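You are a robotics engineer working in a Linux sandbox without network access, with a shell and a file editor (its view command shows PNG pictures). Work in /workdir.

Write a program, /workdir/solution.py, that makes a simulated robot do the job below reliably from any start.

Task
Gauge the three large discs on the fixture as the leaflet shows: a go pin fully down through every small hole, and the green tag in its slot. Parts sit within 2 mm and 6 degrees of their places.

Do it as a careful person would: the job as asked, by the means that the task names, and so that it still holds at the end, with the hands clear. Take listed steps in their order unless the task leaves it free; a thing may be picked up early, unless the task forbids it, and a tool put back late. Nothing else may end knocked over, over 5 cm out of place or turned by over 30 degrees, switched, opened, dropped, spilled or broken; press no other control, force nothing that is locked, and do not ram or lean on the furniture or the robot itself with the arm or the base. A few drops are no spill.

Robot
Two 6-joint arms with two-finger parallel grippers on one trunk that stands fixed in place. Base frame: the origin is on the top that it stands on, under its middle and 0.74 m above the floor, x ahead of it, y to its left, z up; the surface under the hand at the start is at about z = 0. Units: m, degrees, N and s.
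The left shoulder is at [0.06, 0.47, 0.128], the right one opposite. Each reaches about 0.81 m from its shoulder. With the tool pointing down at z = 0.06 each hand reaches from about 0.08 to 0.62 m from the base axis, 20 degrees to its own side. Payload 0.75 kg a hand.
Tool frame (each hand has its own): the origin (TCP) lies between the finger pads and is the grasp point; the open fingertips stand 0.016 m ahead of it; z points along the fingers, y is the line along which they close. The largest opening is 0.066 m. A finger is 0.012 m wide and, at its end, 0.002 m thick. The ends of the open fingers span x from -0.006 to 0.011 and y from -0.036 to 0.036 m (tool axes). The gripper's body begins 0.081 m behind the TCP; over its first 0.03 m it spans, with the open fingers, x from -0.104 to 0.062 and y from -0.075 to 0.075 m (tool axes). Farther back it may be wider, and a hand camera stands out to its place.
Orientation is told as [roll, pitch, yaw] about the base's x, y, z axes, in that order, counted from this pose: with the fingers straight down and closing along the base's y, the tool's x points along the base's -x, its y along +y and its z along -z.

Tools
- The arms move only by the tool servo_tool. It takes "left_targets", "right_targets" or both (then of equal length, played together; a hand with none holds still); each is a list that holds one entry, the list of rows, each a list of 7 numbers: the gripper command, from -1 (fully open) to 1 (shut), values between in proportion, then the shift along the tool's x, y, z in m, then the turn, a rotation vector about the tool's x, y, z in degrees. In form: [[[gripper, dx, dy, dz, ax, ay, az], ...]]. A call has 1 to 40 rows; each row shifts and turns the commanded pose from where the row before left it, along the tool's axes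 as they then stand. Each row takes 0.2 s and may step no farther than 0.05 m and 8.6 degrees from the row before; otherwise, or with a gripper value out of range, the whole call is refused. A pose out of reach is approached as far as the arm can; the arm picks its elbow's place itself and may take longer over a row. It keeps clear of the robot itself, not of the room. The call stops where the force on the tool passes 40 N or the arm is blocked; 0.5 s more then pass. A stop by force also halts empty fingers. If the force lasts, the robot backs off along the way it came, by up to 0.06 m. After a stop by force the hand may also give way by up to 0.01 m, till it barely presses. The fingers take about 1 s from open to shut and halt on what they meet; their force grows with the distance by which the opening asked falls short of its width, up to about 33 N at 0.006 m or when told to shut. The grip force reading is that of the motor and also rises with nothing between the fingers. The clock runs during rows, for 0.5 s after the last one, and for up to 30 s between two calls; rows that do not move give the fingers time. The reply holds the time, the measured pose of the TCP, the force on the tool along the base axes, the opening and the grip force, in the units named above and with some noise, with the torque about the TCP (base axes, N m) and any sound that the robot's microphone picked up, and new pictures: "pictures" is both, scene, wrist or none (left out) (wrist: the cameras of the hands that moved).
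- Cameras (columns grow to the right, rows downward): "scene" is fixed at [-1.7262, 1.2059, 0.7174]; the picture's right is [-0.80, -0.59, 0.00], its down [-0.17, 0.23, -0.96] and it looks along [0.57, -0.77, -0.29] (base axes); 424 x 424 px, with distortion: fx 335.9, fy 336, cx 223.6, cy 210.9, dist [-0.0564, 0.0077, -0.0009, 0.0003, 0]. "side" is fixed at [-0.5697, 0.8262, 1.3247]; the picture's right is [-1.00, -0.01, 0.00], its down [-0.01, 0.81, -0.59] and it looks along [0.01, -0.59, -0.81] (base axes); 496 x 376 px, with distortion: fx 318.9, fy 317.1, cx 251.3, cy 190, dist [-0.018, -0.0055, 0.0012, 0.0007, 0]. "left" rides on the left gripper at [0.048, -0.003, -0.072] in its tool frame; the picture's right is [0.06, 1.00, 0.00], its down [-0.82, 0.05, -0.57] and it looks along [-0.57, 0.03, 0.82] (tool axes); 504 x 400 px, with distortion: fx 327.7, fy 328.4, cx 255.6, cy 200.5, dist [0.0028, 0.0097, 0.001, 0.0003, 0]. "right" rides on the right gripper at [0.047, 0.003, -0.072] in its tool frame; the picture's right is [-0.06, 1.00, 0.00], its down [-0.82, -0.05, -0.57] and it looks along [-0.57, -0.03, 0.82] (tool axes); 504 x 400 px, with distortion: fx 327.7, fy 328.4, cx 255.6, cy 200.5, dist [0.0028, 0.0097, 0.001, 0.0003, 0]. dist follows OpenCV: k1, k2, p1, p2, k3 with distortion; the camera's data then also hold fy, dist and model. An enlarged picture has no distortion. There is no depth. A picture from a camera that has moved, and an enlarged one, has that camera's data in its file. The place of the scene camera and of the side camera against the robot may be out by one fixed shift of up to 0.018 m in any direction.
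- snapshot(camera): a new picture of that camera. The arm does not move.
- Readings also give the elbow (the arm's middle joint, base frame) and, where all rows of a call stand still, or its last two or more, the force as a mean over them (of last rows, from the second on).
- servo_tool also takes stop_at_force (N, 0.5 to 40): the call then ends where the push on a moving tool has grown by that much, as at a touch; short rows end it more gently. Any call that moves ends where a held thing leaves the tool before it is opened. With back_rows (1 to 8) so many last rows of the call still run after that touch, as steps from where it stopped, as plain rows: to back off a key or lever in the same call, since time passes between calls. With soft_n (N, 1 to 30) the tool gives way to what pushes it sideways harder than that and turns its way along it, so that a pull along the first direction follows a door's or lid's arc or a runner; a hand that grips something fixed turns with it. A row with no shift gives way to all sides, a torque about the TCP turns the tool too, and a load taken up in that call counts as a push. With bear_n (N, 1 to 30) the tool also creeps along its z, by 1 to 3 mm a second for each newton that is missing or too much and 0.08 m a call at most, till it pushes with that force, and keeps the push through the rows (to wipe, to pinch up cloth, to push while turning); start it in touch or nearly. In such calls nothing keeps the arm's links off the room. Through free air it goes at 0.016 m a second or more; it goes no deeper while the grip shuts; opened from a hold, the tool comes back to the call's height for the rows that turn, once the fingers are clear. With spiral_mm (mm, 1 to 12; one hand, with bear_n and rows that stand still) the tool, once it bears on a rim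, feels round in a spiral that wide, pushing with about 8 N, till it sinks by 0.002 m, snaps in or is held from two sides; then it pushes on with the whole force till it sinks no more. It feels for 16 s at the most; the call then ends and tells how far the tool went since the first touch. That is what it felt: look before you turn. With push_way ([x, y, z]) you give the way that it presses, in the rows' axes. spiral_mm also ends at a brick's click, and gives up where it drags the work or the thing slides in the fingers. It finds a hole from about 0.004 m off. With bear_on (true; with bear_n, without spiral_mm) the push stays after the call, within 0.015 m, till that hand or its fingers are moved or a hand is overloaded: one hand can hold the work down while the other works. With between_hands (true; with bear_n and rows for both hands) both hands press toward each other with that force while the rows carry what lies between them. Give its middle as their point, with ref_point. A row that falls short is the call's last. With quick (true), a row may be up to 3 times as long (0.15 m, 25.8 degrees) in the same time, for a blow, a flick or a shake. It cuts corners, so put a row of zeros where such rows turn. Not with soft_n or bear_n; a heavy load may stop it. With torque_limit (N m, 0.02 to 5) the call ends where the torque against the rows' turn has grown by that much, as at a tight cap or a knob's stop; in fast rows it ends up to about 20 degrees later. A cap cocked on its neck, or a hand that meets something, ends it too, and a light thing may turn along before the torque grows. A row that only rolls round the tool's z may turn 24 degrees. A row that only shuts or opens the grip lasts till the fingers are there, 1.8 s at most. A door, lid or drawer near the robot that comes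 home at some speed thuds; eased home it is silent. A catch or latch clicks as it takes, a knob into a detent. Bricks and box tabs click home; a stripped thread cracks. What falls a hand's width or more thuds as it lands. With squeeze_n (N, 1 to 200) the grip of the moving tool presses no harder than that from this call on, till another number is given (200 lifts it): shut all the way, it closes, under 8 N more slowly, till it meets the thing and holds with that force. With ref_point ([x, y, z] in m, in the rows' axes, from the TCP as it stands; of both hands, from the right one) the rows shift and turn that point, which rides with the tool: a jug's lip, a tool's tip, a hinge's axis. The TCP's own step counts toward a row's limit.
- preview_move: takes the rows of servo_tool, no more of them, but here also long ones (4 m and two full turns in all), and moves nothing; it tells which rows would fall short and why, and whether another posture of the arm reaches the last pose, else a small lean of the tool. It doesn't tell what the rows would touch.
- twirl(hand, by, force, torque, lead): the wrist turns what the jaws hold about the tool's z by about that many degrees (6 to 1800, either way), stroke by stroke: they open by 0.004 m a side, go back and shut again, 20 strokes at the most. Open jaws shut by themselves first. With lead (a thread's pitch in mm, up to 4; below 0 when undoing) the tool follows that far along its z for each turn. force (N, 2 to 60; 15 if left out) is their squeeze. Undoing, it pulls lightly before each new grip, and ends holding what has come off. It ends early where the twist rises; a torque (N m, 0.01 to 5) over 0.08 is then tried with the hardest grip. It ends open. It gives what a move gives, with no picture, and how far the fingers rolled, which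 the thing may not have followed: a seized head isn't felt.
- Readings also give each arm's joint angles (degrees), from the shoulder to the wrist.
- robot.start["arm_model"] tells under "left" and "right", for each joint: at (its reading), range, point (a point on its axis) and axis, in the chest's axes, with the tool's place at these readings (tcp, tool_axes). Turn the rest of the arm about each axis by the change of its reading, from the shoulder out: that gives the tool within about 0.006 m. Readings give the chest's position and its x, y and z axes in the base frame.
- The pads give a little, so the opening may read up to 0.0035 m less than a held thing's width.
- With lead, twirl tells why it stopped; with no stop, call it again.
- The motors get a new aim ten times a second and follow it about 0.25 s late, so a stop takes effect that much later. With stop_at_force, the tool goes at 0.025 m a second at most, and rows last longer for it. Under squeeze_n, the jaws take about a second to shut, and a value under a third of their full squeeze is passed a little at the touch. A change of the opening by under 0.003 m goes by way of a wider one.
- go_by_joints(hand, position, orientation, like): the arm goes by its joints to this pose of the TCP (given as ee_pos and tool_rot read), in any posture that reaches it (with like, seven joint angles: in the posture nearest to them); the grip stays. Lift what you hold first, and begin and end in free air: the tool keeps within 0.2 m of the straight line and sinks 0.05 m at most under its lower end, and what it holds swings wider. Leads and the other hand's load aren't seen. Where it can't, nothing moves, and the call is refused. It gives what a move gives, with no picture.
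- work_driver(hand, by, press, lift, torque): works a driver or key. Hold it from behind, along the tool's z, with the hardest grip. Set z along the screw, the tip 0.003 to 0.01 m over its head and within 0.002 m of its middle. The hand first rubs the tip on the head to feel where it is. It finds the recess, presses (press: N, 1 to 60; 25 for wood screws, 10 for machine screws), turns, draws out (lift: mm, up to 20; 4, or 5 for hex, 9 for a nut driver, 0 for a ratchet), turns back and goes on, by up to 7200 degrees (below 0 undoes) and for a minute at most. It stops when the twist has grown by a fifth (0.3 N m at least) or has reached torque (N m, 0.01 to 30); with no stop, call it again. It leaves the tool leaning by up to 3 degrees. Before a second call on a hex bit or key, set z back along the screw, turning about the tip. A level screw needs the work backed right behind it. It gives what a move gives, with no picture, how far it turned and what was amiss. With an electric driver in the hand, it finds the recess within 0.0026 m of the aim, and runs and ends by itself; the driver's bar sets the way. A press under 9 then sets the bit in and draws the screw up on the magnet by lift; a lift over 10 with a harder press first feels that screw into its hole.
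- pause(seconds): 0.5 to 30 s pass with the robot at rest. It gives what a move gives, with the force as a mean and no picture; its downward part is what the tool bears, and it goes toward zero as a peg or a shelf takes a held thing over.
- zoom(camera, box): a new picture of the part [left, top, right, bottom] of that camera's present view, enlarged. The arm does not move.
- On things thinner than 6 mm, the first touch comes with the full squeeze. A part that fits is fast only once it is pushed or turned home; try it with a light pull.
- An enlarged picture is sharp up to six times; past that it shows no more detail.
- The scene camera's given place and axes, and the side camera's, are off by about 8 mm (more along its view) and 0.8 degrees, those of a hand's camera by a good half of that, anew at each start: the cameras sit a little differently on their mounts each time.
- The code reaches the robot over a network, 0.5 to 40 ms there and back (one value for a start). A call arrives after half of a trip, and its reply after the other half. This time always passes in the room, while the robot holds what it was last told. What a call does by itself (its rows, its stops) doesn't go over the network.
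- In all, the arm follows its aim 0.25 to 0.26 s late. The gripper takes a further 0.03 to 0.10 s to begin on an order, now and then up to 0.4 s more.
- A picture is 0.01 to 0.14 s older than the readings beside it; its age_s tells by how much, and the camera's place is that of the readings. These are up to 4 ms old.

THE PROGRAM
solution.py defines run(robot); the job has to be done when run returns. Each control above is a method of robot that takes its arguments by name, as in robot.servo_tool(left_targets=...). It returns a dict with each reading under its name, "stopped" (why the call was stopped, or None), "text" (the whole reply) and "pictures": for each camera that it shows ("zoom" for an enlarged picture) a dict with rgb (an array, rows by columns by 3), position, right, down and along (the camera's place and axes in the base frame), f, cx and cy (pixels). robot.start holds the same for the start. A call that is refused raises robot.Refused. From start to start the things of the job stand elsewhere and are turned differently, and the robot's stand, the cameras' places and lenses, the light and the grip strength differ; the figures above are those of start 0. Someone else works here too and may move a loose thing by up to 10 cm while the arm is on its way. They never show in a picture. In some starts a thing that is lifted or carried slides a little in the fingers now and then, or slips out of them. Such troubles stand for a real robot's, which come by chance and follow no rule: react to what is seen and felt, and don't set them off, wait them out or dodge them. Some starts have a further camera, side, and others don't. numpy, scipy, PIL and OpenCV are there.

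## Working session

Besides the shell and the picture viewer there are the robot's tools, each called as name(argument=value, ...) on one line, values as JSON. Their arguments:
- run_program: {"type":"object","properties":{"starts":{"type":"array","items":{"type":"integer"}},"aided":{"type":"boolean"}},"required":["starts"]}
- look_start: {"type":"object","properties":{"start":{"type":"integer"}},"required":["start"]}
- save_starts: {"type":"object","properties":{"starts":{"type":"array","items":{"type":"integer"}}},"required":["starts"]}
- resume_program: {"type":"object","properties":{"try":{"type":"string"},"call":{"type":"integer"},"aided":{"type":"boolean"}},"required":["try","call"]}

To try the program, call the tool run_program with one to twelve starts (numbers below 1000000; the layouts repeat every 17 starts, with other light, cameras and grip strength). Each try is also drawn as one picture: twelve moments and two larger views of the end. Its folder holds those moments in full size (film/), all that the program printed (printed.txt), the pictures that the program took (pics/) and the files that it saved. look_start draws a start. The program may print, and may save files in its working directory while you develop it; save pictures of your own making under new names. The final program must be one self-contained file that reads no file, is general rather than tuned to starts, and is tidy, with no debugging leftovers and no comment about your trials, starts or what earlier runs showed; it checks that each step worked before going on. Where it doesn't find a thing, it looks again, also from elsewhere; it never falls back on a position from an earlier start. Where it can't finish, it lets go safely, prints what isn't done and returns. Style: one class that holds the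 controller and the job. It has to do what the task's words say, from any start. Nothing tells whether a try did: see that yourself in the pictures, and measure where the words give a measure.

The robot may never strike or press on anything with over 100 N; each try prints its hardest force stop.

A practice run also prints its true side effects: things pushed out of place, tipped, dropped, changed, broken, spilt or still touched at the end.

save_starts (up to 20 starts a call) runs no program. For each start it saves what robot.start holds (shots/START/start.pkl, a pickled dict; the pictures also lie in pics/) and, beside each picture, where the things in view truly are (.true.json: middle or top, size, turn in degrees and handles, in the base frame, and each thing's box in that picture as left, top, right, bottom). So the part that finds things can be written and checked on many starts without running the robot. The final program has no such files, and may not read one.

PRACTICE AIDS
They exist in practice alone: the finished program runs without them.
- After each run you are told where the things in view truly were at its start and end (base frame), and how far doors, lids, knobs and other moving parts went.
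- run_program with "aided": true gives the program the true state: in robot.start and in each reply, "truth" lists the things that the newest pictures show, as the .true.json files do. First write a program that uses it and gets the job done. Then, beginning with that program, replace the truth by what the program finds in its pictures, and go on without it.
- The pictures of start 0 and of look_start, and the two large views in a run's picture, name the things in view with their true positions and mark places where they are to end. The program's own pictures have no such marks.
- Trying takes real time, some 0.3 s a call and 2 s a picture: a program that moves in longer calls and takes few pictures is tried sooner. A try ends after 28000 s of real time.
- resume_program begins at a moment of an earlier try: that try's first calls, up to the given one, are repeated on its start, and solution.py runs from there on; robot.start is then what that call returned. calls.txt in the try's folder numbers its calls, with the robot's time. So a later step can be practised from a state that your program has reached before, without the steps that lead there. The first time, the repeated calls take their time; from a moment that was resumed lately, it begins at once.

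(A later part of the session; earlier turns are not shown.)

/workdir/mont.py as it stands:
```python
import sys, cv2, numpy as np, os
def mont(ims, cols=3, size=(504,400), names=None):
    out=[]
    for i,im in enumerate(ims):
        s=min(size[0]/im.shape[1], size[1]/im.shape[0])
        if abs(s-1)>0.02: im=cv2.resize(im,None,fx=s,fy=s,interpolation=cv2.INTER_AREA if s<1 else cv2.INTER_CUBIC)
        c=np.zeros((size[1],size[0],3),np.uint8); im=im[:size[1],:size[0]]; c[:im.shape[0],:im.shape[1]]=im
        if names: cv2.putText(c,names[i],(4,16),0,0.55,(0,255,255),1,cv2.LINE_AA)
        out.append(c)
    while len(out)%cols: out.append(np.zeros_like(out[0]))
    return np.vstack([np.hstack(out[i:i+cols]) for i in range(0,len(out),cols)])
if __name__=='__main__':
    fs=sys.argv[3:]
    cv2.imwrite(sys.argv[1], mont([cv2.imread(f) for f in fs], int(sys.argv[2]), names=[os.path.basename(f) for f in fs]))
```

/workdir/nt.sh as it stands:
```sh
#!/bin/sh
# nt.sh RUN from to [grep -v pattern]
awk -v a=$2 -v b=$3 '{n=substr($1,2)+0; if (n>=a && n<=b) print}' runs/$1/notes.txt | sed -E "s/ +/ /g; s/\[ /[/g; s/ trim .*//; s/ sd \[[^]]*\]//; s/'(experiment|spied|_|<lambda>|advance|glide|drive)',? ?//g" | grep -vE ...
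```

```bash
cd /workdir && grep PLAN runs/013_start12/notes.txt | cut -c1-130; ./nt.sh 013_start12 98 123;  ./nt.sh 013_start13 412 459; python3 show.py 013_start12 4 0.9 24 30 31 35 39 103 146 147; cp my/a.png my/b.png;  python3 show.py 013_start13 4 0.9 111 114 115 119; python3 -c "
import cv2,numpy as np
cv2.imwrite('my/a.png',np.vstack([cv2.imread('my/b.png'),cv2.imread('my/a.png')]))"
```

```text
[13 p6] PLAN disc cost 0.25 lean 0.0 heading -104.28 q [ 76. -14. 145.   0.  49. -28.] strain 0.03 gap 11.67
[15 p7] PLAN disc cost 0.18 lean 0.0 heading -75.54 q [ 76. -13. 144.  -0.  49.   1.] strain 0.02 gap 10.76
[47 p16] PLAN pin cost 5.46 lean -20.0 heading 77.62 q [ 73. -17. 148.  -2.  69.  -4.] strain 0.55 gap 3.18
[81 p24] PLAN pin cost 2.54 lean 0.0 heading 57.81 q [ 57. -31. 155.   0.  56.  -1.] strain 0.59 gap 4.44
[157 p44] PLAN pin cost 1.74 lean 5.0 heading 77.81 q [ 76. -33. 156.   0.  52.  -2.] strain 0.42 gap 5.47
[192 p52] PLAN disc cost 0.44 lean 0.0 heading -103.18 q [ 94. -23. 153.  -0.  51.  -9.] strain 0.12 gap 12.0
[194 p53] PLAN disc cost 0.67 lean -5.0 heading -60.91 q [ 91. -19. 150.   3.  54.  28.] strain 0.12 gap 11.12
[225 p62] PLAN pin cost 1.05 lean 5.0 heading 58.05 q [ 46. -29. 154.   1.  50. -12.] strain 0.22 gap 10.2
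[256 p70] PLAN pin cost 1.11 lean 10.0 heading 67.43 q [ 64. -33. 156.   1.  46.  -4.] strain 0.22 gap 6.46
[284 p78] PLAN pin cost 0.8 lean 15.0 heading 87.92 q [ 77. -32. 157.   4.  40. -14.] strain 0.21 gap 6.74
[313 p86] PLAN disc cost 0.47 lean 15.0 heading -123.74 q [ 99. -17. 149.  11.  35. -34.] strain 0.08 gap 10.72
[315 p87] PLAN disc cost 0.47 lean 15.0 heading -88.41 q [108. -17. 150.  -8.  34.  26.] strain 0.08 gap 10.54
[341 p96] PLAN pin cost 0.61 lean 10.0 heading 58.29 q [ 55. -27. 153.   1.  44.  -4.] strain 0.1 gap 11.82
[419 p120] PLAN pin cost 0.77 lean 15.0 heading 47.96 q [ 77. -27. 154. -11.  41.  37.] strain 0.14 gap 13.81
[467 p132] PLAN pin cost 0.46 lean 15.0 heading 58.15 q [ 63. -24. 152.  -2.  37.   7.] strain 0.08 gap 15.22
[499 p140] PLAN tag cost 0.48 lean 30.0 heading -123.25 q [ 68. -18. 149.  42.  38. -86.] strain 0.07 gap 19.07
[98 p29] held pin 27 0.9 0.9 moved [-0.1 0.5 0.1 0.7 -0.8 -0.1] foot [1.5 -0.4 41.9] w 10.6
[98 p29] see right fixture 201 0.93 innov [0.7 1.6 -1.5 1.1 -0.8 0.2] at [167.5 -61.9 -0.3]
[101 p29] settle True 2 from [1.8 -2. -1.8] to [0.1 -1.8 -0.5] [-0.5 0.1 0.2]
[103 p31] held pin 26 0.87 0.87 moved [0. 0.4 -0. 0.2 -0.8 -0. ] foot [1.7 -0.2 41.8] w 10.6
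[103 p31] see right fixture 184 0.92 innov [-0.3 -0.2 1.1 0.3 0.1 1.2] at [167.4 -61.7 -0.2]
[109 p31] settle True 6 from [0.1 -1.6 -1.3] to [-0.1 0.5 1.5] [0.2 0.1 -0.3]
[110 p31] ease (-0.0 0.5 24.0 F3) (-0.6 -0.1 18.2 F12)
[111 p31] ease (0.0 0.0 -6.0 F12) (0.1 -0.2 2.6 F-5)
[111 p31] ===== pin 2 from right t 155.7
[114 p33] held pin 29 0.91 0.91 moved [-0.1 0.4 -0. -0.4 0.9 -0. ] foot [2.5 0.1 41.8] w 10.6
[114 p33] see right fixture 172 0.96 innov [0.3 0.5 -0.7 0.3 -0.4 -0.5] at [167.9 -61.7 -0.2]
[116 p33] settle True 1 from [0.8 -1.7 2.4] to [-0.5 -0.1 -0.2] [0.2 -0. 0.1]
[118 p35] held pin 26 0.81 0.8 moved [-0.1 0.4 -0.1 -0.4 1. -0. ] foot [2.6 0.2 41.7] w 10.6
[118 p35] see right fixture 225 0.94 innov [-0.1 -0.3 1.3 -0.4 0.8 1.1] at [167.1 -61.9 -0.2]
[119 p35] settle True 1 from [-0.3 -0.3 -1.2] to [-0.3 -0.1 -0.4] [0. 0. -0.1]
[122 p35] ease (-0.3 -0.1 22.2 F1) (-0.3 -1.1 18.0 F9) (-1.9 1.7 11.7 F9) (-2.3 4.0 9.1 F14)
[412 p108] PLAN tag cost 0.82 lean 35.0 heading -82.52 q [37. -14. 149. 54. 31. -90.] strain 0.09 gap 19.01
[414 p109] see left stand 168 0.93 innov [1.7 0.6 -0.5 -0.2 0.4 -0.1] at [191.4 253. 7.3]
[417 p109] settle True 2 from [2.8 -2. 5.6] to [0.1 0.1 0.9] [0. -0.1 0. ]
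[418 p110] see left stand 166 0.94 innov [0.4 -0.3 -0.1 -0.1 0.1 -0.1] at [191.8 252.9 7.1]
[418 p110] settle True 0 from [-0.3 0.4 0.8] to [-0.3 0.4 0.8] [0.1 -0.1 0.1]
[423 p110] ease (-0.3 0.3 36.9 F2) (-1.7 0.4 29.1 F4) (-1.1 -0.2 20.4 F4) (-0.2 -1.0 12.8 F4) (-0.7 -0.9 5.4 F3) (0.4 -0.1 -0.5 F4)
[424 p110] fingers 0 1.3 32.7
[425 p111] see left stand 160 0.92 innov [0.3 -0.4 -0.4 -0.4 0.3 -0. ] at [192.4 253.1 6.9]
[427 p111] ease (-0.0 -0.0 -13.0 F2) (0.3 -1.2 -2.7 F-7) (1.4 -1.2 2.0 F-6)
[427 p111] ===== tag 1 from left t 541.8
[430 p113] held tag 129 0.88 0.91 moved [0.2 0.1 -0.1 -1.6 0. -0.2] foot [12.6 0.9 45.8] w 1.3
[430 p113] see left fixture 365 0.92 innov [-0. 0.2 0.1 -0. -0.1 0.1] at [266.4 -56.7 0.7]
[435 p113] settle True 4 from [-0.9 3.4 -4. ] to [-1.1 1.1 -3. ] [0.4 0.3 0.2]
[437 p115] held tag 138 0.98 0.98 moved [0. 0.2 0.1 -0.3 -0.1 0.2] foot [12.4 0.2 46.1] w 1.3
[437 p115] see left fixture 193 1.0 innov [0.1 0.3 -0.6 0. -0. 0.1] at [266.5 -56.7 0.7]
[443 p115] settle True 6 from [-1.6 1.1 -2.6] to [-0.8 -0.3 0.1] [0. -0. -0.2]
[445 p115] ease (-0.8 -0.3 18.6 F1) (-0.7 0.4 14.4 F4) (-0.0 -0.6 13.9 F13)
[446 p115] ease (-0.0 -0.0 -6.2 F13) (-0.6 -1.3 9.0 F-5)
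[446 p115] ===== tag 1 from left t 571.8
[449 p117] held tag SLID 88 0.82 0.97 moved [2.8 -0.5 -3.1 -1.1 7.2 0.4] foot [19.9 0.1 41.3] w 1.3
[449 p117] see left fixture 381 0.95 innov [-0. -0.2 0.6 -0. -0. -0.1] at [266.4 -56.7 0.6]
[452 p117] settle True 2 from [-2.2 1. 4.2] to [0.2 0.8 1.8] [0.1 -0. 0.1]
[454 p119] held tag 85 0.96 0.94 moved [0.1 0.1 -0. 0.2 0. -0.3] foot [20.1 -0. 41.2] w 1.3
[454 p119] see left fixture 151 1.0 innov [0.1 0.1 -0.7 0. 0. 0.1] at [266.7 -56.7 0.6]
[455 p119] settle True 1 from [0.2 1.3 2.1] to [0.2 0.6 -0.9] [0.3 -0.1 0.1]
[458 p119] ease (0.2 0.5 17.6 F2) (0.6 -0.7 14.9 F5) (0.6 -2.6 14.5 F10) (1.1 -3.4 14.2 F15)
[459 p119] ease (0.0 -0.0 -6.0 F15) (-0.8 -2.1 6.5 F-7)
[459 p119] ===== tag 1 from left t 588.4
```

View /workdir/my/a.png

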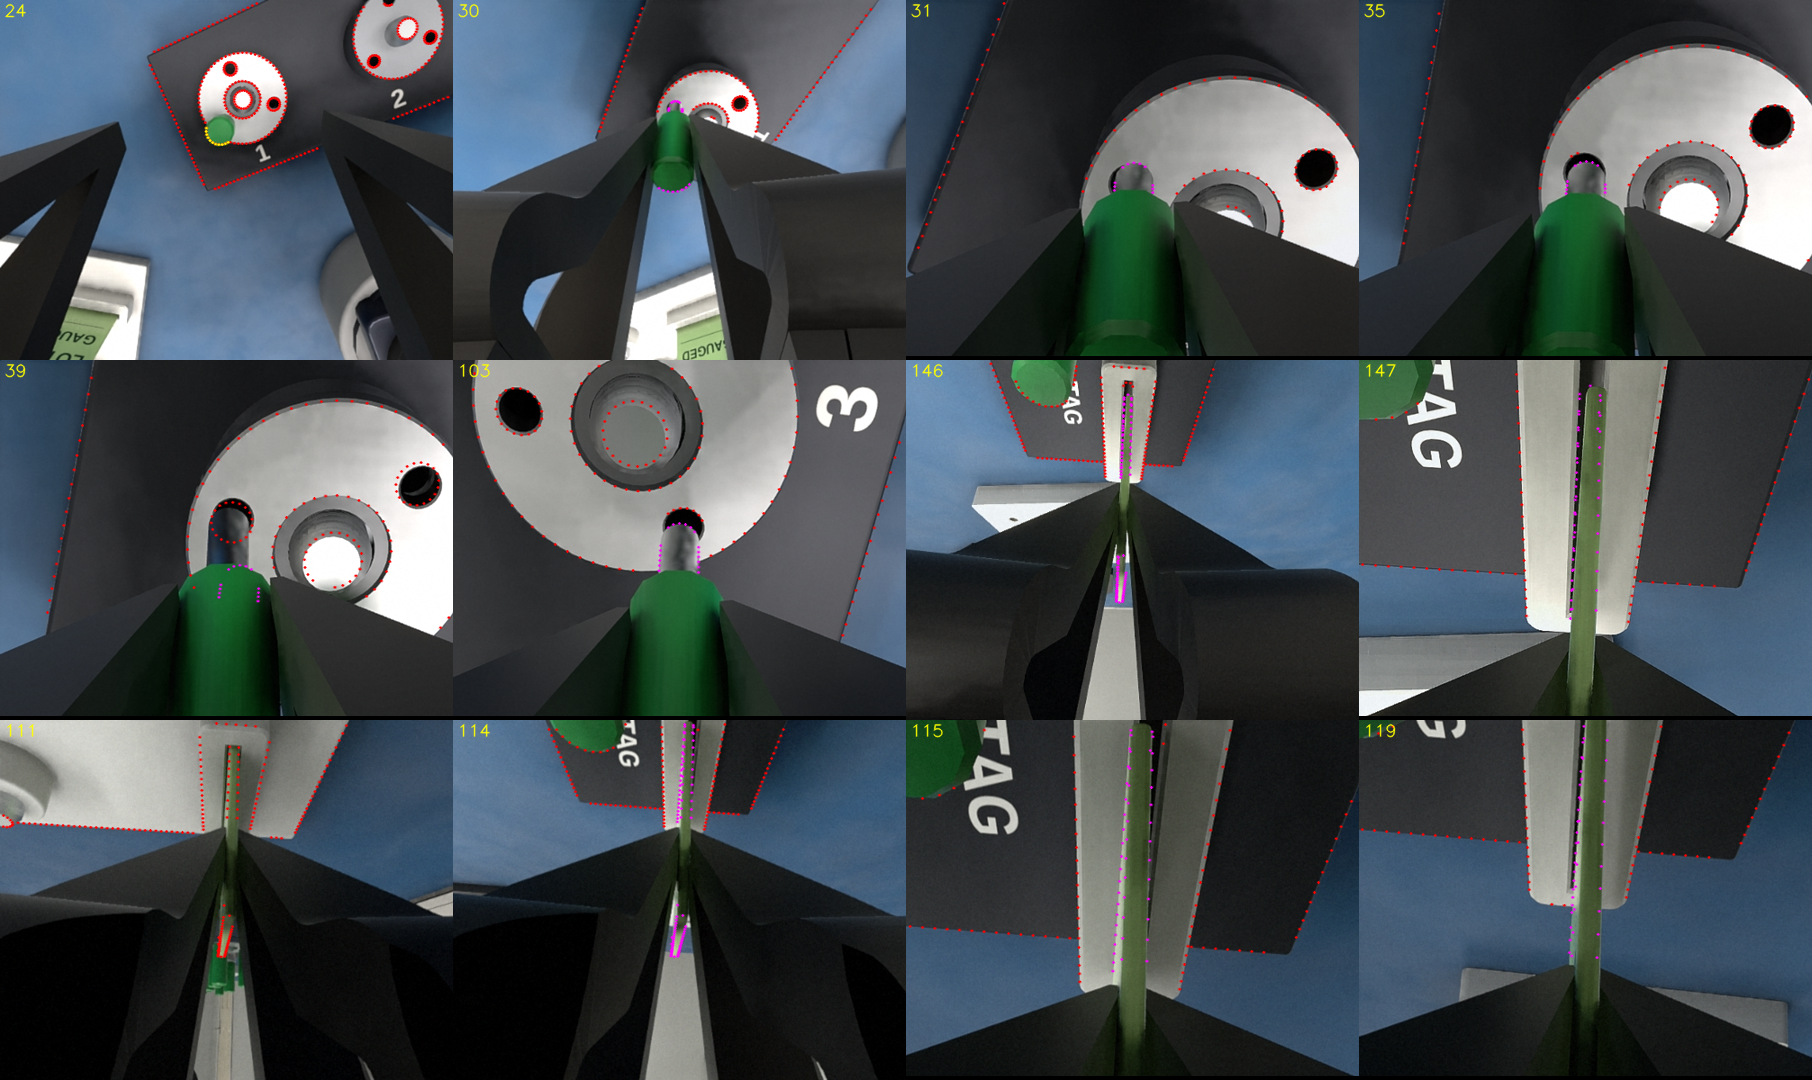

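```bash
cd /workdir && ls && wc -l src/* && cat src/a_head.py
```

```text
__pycache__
base.py
ed.py
fake.py
g1.py
g2.py
g3.py
g4.py
g4b.py
g5.py
g6.py
g7.py
geo.py
lag.py
mk.sh
mkresume.py
mont.py
my
nt.sh
pics
runs
shots
show.py
sm.py
solution.py
src
start0
t1.py
t10.py
t2.py
t3.py
t4.py
t5.py
t6.py
t7.py
t8.py
t9.py
   439 src/a_head.py
   417 src/a_head_v2.py
   528 src/b_job.py
   409 src/b_job_v1.py
   494 src/b_job_v2.py
   154 src/c_dev.py
    15 src/e1.py
    27 src/e2.py
    23 src/e3.py
  2506 total
"""Hole check: a disc and three go pins on each nest of the fixture, then the tag in its slot.

Lengths are in mm and angles in degrees; poses are 4 x 4 matrices. All things are found by
laying their outlines over the pictures of the hand cameras. The same pictures tell how far
each arm truly is from its readings.
"""
from types import SimpleNamespace

import cv2
import numpy as np
from numpy.linalg import inv, norm
from scipy.ndimage import gaussian_filter1d, maximum_filter1d
from scipy.spatial.transform import Rotation

HANDS = ("left", "right")
SIDE = {"left": 1.0, "right": -1.0}

# The arm and its hand.
UPPER_ARM, ELBOW_CRANK, FOREARM, HAND = 305.85, 11.227, 300.0, 199.7
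JOINT_LOW = np.array([-170.0, -100.0, 35.0, -120.0, 12.0, -168.0])
JOINT_HIGH = np.array([170.0, 66.0, 167.0, 120.0, 122.0, 168.0])
OPEN = 66.0
FINGERTIP = 16.0
PINCH = np.array([2.5, 0.0, 8.0])
GRIPPER_BODY = np.array([(x, y, -81) for x in np.linspace(-104, 62, 13) for y in np.linspace(-75, 75, 11)
                         if abs(x) < 40 or abs(y) < 35] + [(0, 0, -HAND)])

# The parts, each with its origin in the middle of its foot.
DISC_RADIUS, DISC_HEIGHT, HOLE_CIRCLE, HOLE_RADIUS = 21.9, 5.0, 15.73, 3.04
PIN_LENGTH, SHANK_LENGTH, SHANK_RADIUS, HANDLE_RADIUS = 50.0, 18.0, 2.65, 6.0
TAG_HALF_WIDTH, TAG_HALF_THICK, TAG_HEIGHT = 25.0, 1.2, 56.0

# The three stations: half depth, half width and height of the plate, and the places on it.
PLATES = {"fixture": (42.0, 150.0, 16.7), "rack": (57.5, 57.5, 16.5), "stand": (72.5, 75.0, 9.2)}
NESTS = ((0.0, 110.0), (0.0, 30.0), (0.0, -50.0))
NEST_RADIUS, NEST_TOP, SPIGOT_TOP = 20.75, 32.0, 40.4
SLOT, SLOT_TOP, SLOT_FLOOR = (10.0, -113.0), 34.0, 20.0
PEGS = ((40.0, 40.0), (-35.0, 40.0), (-35.0, -40.0))
PEG_SEAT, PEG_TOP = 23.7, 31.1
TAG_HOLDER, TAG_HOLDER_TOP, TAG_HOLDER_FLOOR = (40.0, -38.0), 22.0, 13.0
RACK_HOLES = tuple((x, y) for x in (-36.0, 0.0, 36.0) for y in (-36.0, 0.0, 36.0))
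RACK_FLOOR = 5.0


# ---------------------------------------------------------------- poses and the arm

def pose(shift=(0, 0, 0), turn=(0, 0, 0)):
    """The pose with that origin and that rotation vector."""
    result = np.eye(4)
    result[:3, :3] = Rotation.from_rotvec(np.radians(turn)).as_matrix()
    result[:3, 3] = shift
    return result


def twist(of):
    """Shift and rotation vector of a pose."""
    return np.r_[of[:3, 3], np.degrees(Rotation.from_matrix(of[:3, :3]).as_rotvec())]


def upright(xy, z=0.0, yaw=0.0):
    return pose((xy[0], xy[1], z), (0, 0, yaw))


def raised(of, by):
    return pose((0, 0, by)) @ of


def carry(by, points):
    return np.asarray(points, float) @ by[:3, :3].T + by[:3, 3]


def wrap(angle, period=360.0):
    return (angle + period / 2) % period - period / 2


def bearing(vector):
    return np.degrees(np.arctan2(vector[1], vector[0]))


def towards(angle):
    return np.array([np.cos(np.radians(angle)), np.sin(np.radians(angle))])


def tilt(of):
    return np.degrees(np.arccos(np.clip(of[2, 2], -1, 1)))


def hand_pose(point, heading, lean):
    """The tool pinching at a point, its fingers leaning from plumb towards a heading."""
    return pose(point, (0, 0, heading)) @ pose(turn=(0, 180 - lean, 0)) @ pose(-PINCH)


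def forward(arm, q):
    """The tool's pose at six joint angles."""
    spin = -SIDE[arm.name]
    upper, fore = np.radians([q[1] + ELBOW_CRANK, q[1] + q[2]])
    wrist = (UPPER_ARM * np.sin(upper) + FOREARM * np.sin(fore), 0,
             UPPER_ARM * np.cos(upper) + FOREARM * np.cos(fore))
    hand = np.eye(4)
    hand[:3, :3] = Rotation.from_euler("ZYZ", [spin * q[3], q[4], spin * q[5]], True).as_matrix()
    hand[:3, 3] = HAND * hand[:3, 2]
    return pose(arm.shoulder, (0, 0, spin * q[0])) @ pose(wrist, (0, q[1] + q[2], 0)) @ hand


def inverse(arm, tool):
    """The six joint angles for a pose of the tool, with the elbow up."""
    spin = -SIDE[arm.name]
    wrist = tool[:3, 3] - HAND * tool[:3, 2] - arm.shoulder
    cosine = (wrist @ wrist - UPPER_ARM ** 2 - FOREARM ** 2) / (2 * UPPER_ARM * FOREARM)
    bend = np.arccos(np.clip(cosine, -1, 1))
    upper = (np.arctan2(norm(wrist[:2]), wrist[2])
             - np.arctan2(FOREARM * np.sin(bend), UPPER_ARM + FOREARM * np.cos(bend)))
    waist, upper, bend = bearing(wrist), np.degrees(upper), np.degrees(bend)
    forearm = Rotation.from_euler("ZY", [waist, upper + bend], True)
    roll, pitch, turn = (forearm.inv() * Rotation.from_matrix(tool[:3, :3])).as_euler("ZYZ", True)
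    return np.array([spin * waist, upper - ELBOW_CRANK, bend + ELBOW_CRANK,
                     spin * roll, pitch, spin * turn])


# ---------------------------------------------------------------- outlines of the things
# A shape is a list of edges and a list of convex solids that may hide them. Each row of an
# edge is a point, the way along the edge, the contrast (1: brighter on its left, -1: darker,
# 0: either) and how far off the model may be there. Each row of a solid is a bounding plane.

def ring(xy, z, radius, contrast=0, slop=0.1):
    angle = np.linspace(0, 2 * np.pi, int(12 + 2.5 * radius), endpoint=False)
    c, s, one = np.cos(angle), np.sin(angle), np.ones_like(angle)
    return np.c_[xy[0] + radius * c, xy[1] + radius * s, z * one, -s, c, 0 * one,
                 contrast * one, slop * one]


def stroke(start, end, contrast=0, slop=0.1, spacing=2.5):
    start, way = np.asarray(start, float), np.subtract(end, start)
    count = int(norm(way) / spacing) + 1
    points = start + np.outer((np.arange(count) + 0.5) / count, way)
    return np.c_[points, np.tile(np.r_[way / norm(way), contrast, slop], (count, 1))]


def frame(xy, z, half_x, half_y, contrast=0, slop=0.1, corner=0.0):
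    """A level rectangle without its corners."""
    ends = [np.array([xy[0] + i * half_x, xy[1] + j * half_y, z])
            for i, j in ((-1, -1), (1, -1), (1, 1), (-1, 1), (-1, -1))]
    cuts = [corner * (b - a) / norm(b - a) for a, b in zip(ends, ends[1:])]
    return np.vstack([stroke(a + cut, b - cut, contrast, slop)
                      for a, b, cut in zip(ends, ends[1:], cuts)])


def flanks(eye, low, high, radius, slop):
    """The two outlines of a cylinder round the z axis."""
    half = np.degrees(np.arccos(min(radius / norm(eye[:2]), 1.0)))
    sides = [radius * towards(bearing(eye) + sign * half) for sign in (-1, 1)]
    return np.vstack([stroke((*xy, low), (*xy, high), 0, slop, 1.5) for xy in sides])


def drum(xy, low, high, radius):
    sides = [(*towards(a), 0, -radius - towards(a) @ xy) for a in range(0, 360, 20)]
    return np.array(sides + [(0, 0, -1, low), (0, 0, 1, -high)])


def block(xy, low, high, half_x, half_y):
    return np.array([(1, 0, 0, -xy[0] - half_x), (-1, 0, 0, xy[0] - half_x),
                     (0, 1, 0, -xy[1] - half_y), (0, -1, 0, xy[1] - half_y),
                     (0, 0, -1, low), (0, 0, 1, -high)], float)


def hole_places(xy=(0.0, 0.0)):
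    return [np.add(xy, HOLE_CIRCLE * towards(angle)) for angle in (120, 0, 240)]


def disc_shape(eye):
    edges = [ring((0, 0), DISC_HEIGHT - 0.15, DISC_RADIUS - 0.15, 0, 0.2),
             ring((0, 0), DISC_HEIGHT, 8.92, -1, 0.05)]
    edges += [ring(xy, DISC_HEIGHT, HOLE_RADIUS, 0, 0.05) for xy in hole_places()]
    return edges, [drum((0, 0), 0, DISC_HEIGHT, DISC_RADIUS)]


def pin_shape(eye):
    def half(edge, sign):
        return edge[sign * edge[:, :2] @ eye[:2] > 0.3 * norm(edge[0, :2]) * norm(eye[:2])]
    edges = [flanks(eye, SHANK_LENGTH + 2, PIN_LENGTH - 2, HANDLE_RADIUS - 0.07, 0.1),
             flanks(eye, 2, SHANK_LENGTH - 1, SHANK_RADIUS, 0.05),
             half(ring((0, 0), PIN_LENGTH - 0.3, HANDLE_RADIUS - 0.4, 0, 0.15), -1),
             half(ring((0, 0), SHANK_LENGTH + 0.3, HANDLE_RADIUS - 0.4, 0, 0.15), 1),
             half(ring((0, 0), 0.3, SHANK_RADIUS - 0.3, 0, 0.1), 1)]
    return edges, [drum((0, 0), SHANK_LENGTH + 0.3, PIN_LENGTH - 0.3, HANDLE_RADIUS),
                   drum((0, 0), 0.3, SHANK_LENGTH, SHANK_RADIUS)]


def tag_shape(eye):
    near_x, near_y = np.copysign([TAG_HALF_THICK, TAG_HALF_WIDTH], eye[:2])
    edges = [frame((0, 0), z, TAG_HALF_THICK, TAG_HALF_WIDTH, 0, 0.15) for z in (0, TAG_HEIGHT)]
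    corners = [(near_x, -near_y), (-near_x, near_y), (near_x, near_y)]
    edges += [stroke((*xy, 1), (*xy, TAG_HEIGHT - 1), 0, 0.15) for xy in corners]
    return edges, [block((0, 0), 0, TAG_HEIGHT, TAG_HALF_THICK, TAG_HALF_WIDTH)]


PART_SHAPES = {"disc": disc_shape, "pin": pin_shape, "tag": tag_shape}


def station_shape(name):
    half_x, half_y, top = PLATES[name]
    edges = [frame((0, 0), top, half_x, half_y, 0 if name == "fixture" else 1, 0.25, 4)]
    solids = [block((0, 0), 0, top, half_x, half_y)]
    if name == "fixture":
        for xy in NESTS:
            edges += [ring(xy, NEST_TOP, NEST_RADIUS, 1, 0.12), ring(xy, SPIGOT_TOP, 4.25, 0, 0.2)]
            edges += [ring(hole, NEST_TOP, 2.8, -1) for hole in hole_places(xy)]
            solids += [drum(xy, top, NEST_TOP, NEST_RADIUS), drum(xy, top, SPIGOT_TOP, 6)]
        edges += [frame(SLOT, SLOT_TOP, 9, 31, 1, 0.25, 3), frame(SLOT, SLOT_TOP, 1.55, 25.6, -1, 0.25)]
        solids.append(block(SLOT, top, SLOT_TOP, 9, 31))
    elif name == "stand":
        for xy in PEGS:
            edges.append(ring(xy, PEG_TOP, 4.25))
            solids += [drum(xy, top, PEG_SEAT, 12), drum(xy, top, PEG_TOP, 5)]
        edges.append(frame(TAG_HOLDER, TAG_HOLDER_TOP, 9, 31, 0, 0.3, 3))
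        solids.append(block(TAG_HOLDER, top, TAG_HOLDER_TOP, 9, 31))
    else:
        edges += [ring(xy, top + 0.3, 3.3, -1, 0.15) for xy in RACK_HOLES]
    if name != "fixture":
        edges.append(frame((0, 0), 0.3, half_x, half_y, 0, 0.4, 4))
    return edges, solids


def placed(shape, at):
    edges = [np.c_[carry(at, e[:, :3]), e[:, 3:6] @ at[:3, :3].T, e[:, 6:]] for e in shape[0]]
    return edges, [solid @ inv(at) for solid in shape[1]]


def finger_outline(opening, side):
    """Corners of a finger's outline as the hand camera sees it, in the tool's frame."""
    y = opening / 2 - 0.075
    corners = np.array([(17.2, y + 22.1, -29), (8.53, y + 1.6, FINGERTIP), (8.53, y, FINGERTIP),
                        (-1.47, y, FINGERTIP), (-21.4, y + 5.6, -39)])
    return corners * (1, side, 1)


def hand_points(opening):
    """Points on the outside of the fingers and of the gripper's body, in the tool's frame."""
    tip = np.array([(x, y, FINGERTIP) for x in (-1.5, 3.5, 8.5) for y in (0, 2)])
    root = np.array([(x, y, -45) for x in (-23, 0, 20) for y in (6, 29)])
    finger = np.linspace(tip, root, 8).reshape(-1, 3) + (0, opening / 2, 0)
    return np.vstack([finger, finger * (1, -1, 1), GRIPPER_BODY])


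def gaps(points, solids):
    """How far each solid is from the nearest of the points; below 0 where one lies inside it."""
    starts = np.cumsum([0] + [len(solid) for solid in solids[:-1]])
    planes = np.vstack(solids)
    return np.maximum.reduceat(planes[:, :3] @ points.T + planes[:, 3:], starts).min(1)


def crowding(points, solids):
    """A cost that passes 1 where a point touches a solid."""
    return np.exp(-gaps(points, solids) / 2.5).sum()


# ---------------------------------------------------------------- pictures

def make_view(picture):
    rgb = np.asarray(picture["rgb"], np.float32)
    return SimpleNamespace(
        rgb=cv2.GaussianBlur(rgb, (0, 0), 0.6), free=np.ones(rgb.shape[:2], np.uint8),
        focal=np.array([picture["f"], picture.get("fy", picture["f"])]),
        centre=np.array([picture["cx"], picture["cy"]]), dist=picture.get("dist", np.zeros(5)))


def project(view, points):
    """Pixels of points given in the camera's frame."""
    x, y = np.moveaxis(points[..., :2] / np.maximum(points[..., 2:], 1.0), -1, 0)
    k1, k2, p1, p2, _ = view.dist
    r2 = np.minimum(x * x + y * y, 1.5)
    near = r2 < 1.5
    scale = 1 + k1 * r2 + k2 * r2 * r2
    bent = np.stack([x * scale + near * (2 * p1 * x * y + p2 * (r2 + 2 * x * x)),
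                     y * scale + near * (2 * p2 * x * y + p1 * (r2 + 2 * y * y))], -1)
    return np.clip(view.centre + view.focal * bent, -2e4, 2e4)


def sample(image, pixels, border=cv2.BORDER_CONSTANT):
    """Values of an image at a grid or a list of pixels."""
    grid = np.asarray(pixels, np.float32)
    values = cv2.remap(image, grid.reshape(len(grid), -1, 2), None, cv2.INTER_LINEAR, None, border)
    return values.reshape(grid.shape[:-1] + image.shape[2:])


def cover(view, corners):
    """Mark a polygon, given in the camera's frame, and a margin round it as not free."""
    polygon = [project(view, corners).round().astype(np.int32)]
    cv2.fillPoly(view.free, polygon, 0)
    cv2.polylines(view.free, polygon, True, 0, int(4 + view.focal[0] / 100))


def unhidden(points, eye, solids):
    """Which points the eye sees past the solids."""
    seen = np.ones(len(points), bool)
    for solid in solids:
        at_eye = solid[:, :3] @ eye + solid[:, 3] + 0.25
        rate = (points - eye) @ solid[:, :3].T
        rate[np.abs(rate) < 1e-9] = 1e-9
        crossing = -at_eye / rate
        enters = np.where(rate < 0, crossing, 0).max(1)
        leaves = np.where(rate > 0, crossing, 1).min(1)
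        seen &= enters >= np.minimum(leaves, 1)
    return seen


def visible_edges(view, edges, at):
    """The rows of edges that lie in the free part of a view, their pixels and left normals."""
    points = carry(at, edges[:, :3])
    pixels = project(view, points)
    along = project(view, carry(at, edges[:, :3] + 0.1 * edges[:, 3:6])) - pixels
    length = norm(along, axis=1) + 1e-9
    size = np.array(view.free.shape[::-1])
    keep = np.all((pixels > 3) & (pixels < size - 4), 1) & (points[:, 2] > 15)
    keep &= length * points[:, 2] / view.focal[0] > 0.015
    if keep.any():
        keep &= sample(view.free, pixels) > 0
    normals = along[:, ::-1] * (1, -1) / length[:, None]
    return edges[keep], pixels[keep], normals[keep]


def edges_across(view, pixels, normals, contrast, reach):
    """Offsets and strengths of the four clearest steps in colour along each normal."""
    steps = np.arange(-np.ceil(reach) - 3, np.ceil(reach) + 3.1, 0.5)
    line = pixels[:, None] + steps[:, None] * normals[:, None]
    aside = normals[:, None, ::-1] * (1, -1)
    colour = sum(sample(view.rgb, line + k * aside, cv2.BORDER_REPLICATE) for k in (-1, 0, 1)) / 3
    slope = 2 * gaussian_filter1d(colour, 1.4, axis=1, order=1)
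    strength = norm(slope, axis=2) / np.sqrt(3)
    before, after = np.roll(strength, 1, 1), np.roll(strength, -1, 1)
    peak = (strength > before) & (strength >= after) & (np.abs(steps) <= reach + 1)
    peak &= (strength > 1.8) & (strength > 0.3 * maximum_filter1d(strength, 21, axis=1))
    peak &= (contrast[:, None] * slope.sum(2) >= 0) & (sample(view.free, line) > 0)
    offsets = steps + 0.25 * (before - after) / np.minimum(before + after - 2 * strength, -1e-6)
    best = np.argsort(-strength * peak, axis=1)[:, :4]
    return np.take_along_axis(offsets * peak, best, 1), np.take_along_axis(strength * peak, best, 1)


def slide_onto(view, shape, at, reach):
    """Shift a shape across the view, by up to reach pixels, to where most edges lie under it.

    Gives a score from 0 to 1 and the pose."""
    edges = np.vstack(shape[0])
    edges = edges[unhidden(edges[:, :3], inv(at)[:3, 3], shape[1])]
    edges, pixels, normals = visible_edges(view, edges, at)
    if len(edges) < 10:
        return 0.0, at
    soft = cv2.GaussianBlur(view.rgb, (0, 0), 1.6)
    across, down = (cv2.Sobel(soft, -1, *order, scale=0.125) * view.free[..., None]
                    for order in ((1, 0), (0, 1)))
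    depth = carry(at, edges[:, :3])[:, 2]
    ticks = np.arange(-(reach // 2), reach // 2 + 1) * 2.0
    shifts = np.stack(np.meshgrid(ticks, ticks), -1).reshape(-1, 2)
    grid = pixels[:, None] + shifts * (np.median(depth) / depth)[:, None, None]
    gx, gy = sample(across, grid), sample(down, grid)
    nx, ny = normals.astype(np.float32).T[:, :, None, None]
    slope, skew = gx * nx + gy * ny, gx * ny - gy * nx
    strength = np.maximum(norm(slope, axis=2) - norm(skew, axis=2), 0)
    strength *= edges[:, 6:7] * slope.sum(2) >= 0
    score = (strength / (strength + 6)).sum(0) * (1 - 0.1 * (norm(shifts, axis=1) / reach) ** 2)
    shift = shifts[score.argmax()] * np.median(depth) / view.focal
    return score.max() / (len(edges) + 10), pose((*shift, 0)) @ at


def fit_shape(views, shape, at, doubt, pivot=np.eye(4), reaches=(8, 4, 2), expected=None):
    """Refine the pose of a shape in the camera's frame so that its edges lie on those seen.

    doubt is how far it may be from the expected pose, along and about the pivot's axes.
    Gives the pose, its covariance at the pivot, and the number and share of edges that fit.
    """
    all_edges = np.vstack(shape[0])
    expected = at if expected is None else expected
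    prior = np.diag(1.0 / np.square(doubt))
    for reach in reaches:
        in_sight = all_edges[unhidden(all_edges[:, :3], inv(at)[:3, 3], shape[1])]
        nudged = [at @ pivot @ pose(d[:3], d[3:]) @ inv(pivot) for d in 0.01 * np.eye(6)]
        found = []
        for view in views:
            edges, pixels, normals = visible_edges(view, in_sight, at)
            if len(edges) == 0:
                continue
            span = reach * np.sqrt(view.focal[0] / 330)
            rates = [((project(view, carry(p, edges[:, :3])) - pixels) * normals).sum(1) / 0.01
                     for p in nudged]
            blur = np.hypot(0.35, edges[:, 7] * view.focal[0] / carry(at, edges[:, :3])[:, 2])
            found.append((*edges_across(view, pixels, normals, edges[:, 6], span),
                          np.transpose(rates), blur, np.full(len(edges), span)))
        if sum(len(item[0]) for item in found) < 12:
            return SimpleNamespace(pose=at, covariance=inv(prior), count=0, share=0.0, merit=0.0)
        offsets, strength, rates, blur, span = (np.concatenate(c) for c in zip(*found))
        so_far = twist(inv(pivot) @ inv(expected) @ at @ pivot)
        step = np.zeros(6)
        for share in (0.5, 0.4, 0.3, 0.2, 0.15, 0.1):
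            width = np.hypot(blur, share * span)[:, None]
            miss = offsets - (rates @ step)[:, None]
            weight = strength / (strength + 4) * np.exp(-0.25 * (miss / width) ** 2)
            weight /= (weight.sum(1, keepdims=True) + 0.15) * 3 * width ** 2
            information = rates.T @ (rates * weight.sum(1)[:, None]) + prior
            step = np.linalg.solve(information, rates.T @ (weight * offsets).sum(1) - prior @ so_far)
        at = at @ pivot @ pose(step[:3], step[3:]) @ inv(pivot)
    fits = ((np.abs(offsets - (rates @ step)[:, None]) < 2 * blur[:, None]) & (strength > 0)).any(1)
    return SimpleNamespace(pose=at, covariance=inv(information), count=fits.sum(), share=fits.mean(),
                           merit=fits.sum() * fits.mean())


def plate_candidates(view, camera, name, around):
    """Likely poses of a station's plate: patches of its size and shade that the bench surrounds."""
    half_x, half_y, top = PLATES[name]
    cell = 3.0
    ticks = np.arange(-130, 131) * cell
    xs, ys = np.meshgrid(around[0] + ticks, around[1] + ticks)
    pixels = project(view, carry(inv(camera), np.stack([xs, ys, np.full_like(xs, top)], -1)))
    known = sample(view.free, pixels) > 0
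    colour = sample(cv2.GaussianBlur(view.rgb, (0, 0), 1.0), pixels) + 1
    red, green, blue = np.moveaxis(colour, -1, 0)
    bench = known & (blue > 1.45 * red) & (blue > 1.1 * green)
    if bench.sum() < 100:
        return []
    pale = green > np.median(green[bench])
    match = np.where(pale == (name != "fixture"), 1.0, 0.3 if name == "fixture" else -0.3)
    inside = (known * np.where(bench, -1.0, match)).astype(np.float32)
    outside = (known * np.where(bench, 0.5, -2.0)).astype(np.float32)
    reach = int(np.hypot(half_x + 18, half_y + 18) / cell) + 1
    u, v = np.meshgrid(*[np.arange(-reach, reach + 1) * cell] * 2)
    found = []
    for yaw in range(-90, 90, 4):
        c, s = towards(yaw)
        beyond = np.maximum(np.abs(c * u + s * v) - half_x, np.abs(c * v - s * u) - half_y)
        plate, border = np.float32(beyond < 0), np.float32((beyond > 3) & (beyond < 18))
        score = (cv2.filter2D(inside, -1, plate) + cv2.filter2D(outside, -1, border)) / plate.sum()
        peaks = (score == cv2.dilate(score, np.ones((25, 25)))) & (score > 0.35)
        found += [(s, x, y, yaw) for s, x, y in zip(score[peaks], xs[peaks], ys[peaks])]
    kept = []
    for _, x, y, yaw in sorted(found, reverse=True):
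        if len(kept) < 3 and all(np.hypot(x - k[0], y - k[1]) > 60 for k in kept):
            kept.append((x, y, yaw))
    turns = range(0, 360, 180 if name == "fixture" else 90)
    return [upright((x, y), 0, yaw + turn) for x, y, yaw in kept for turn in turns]
```

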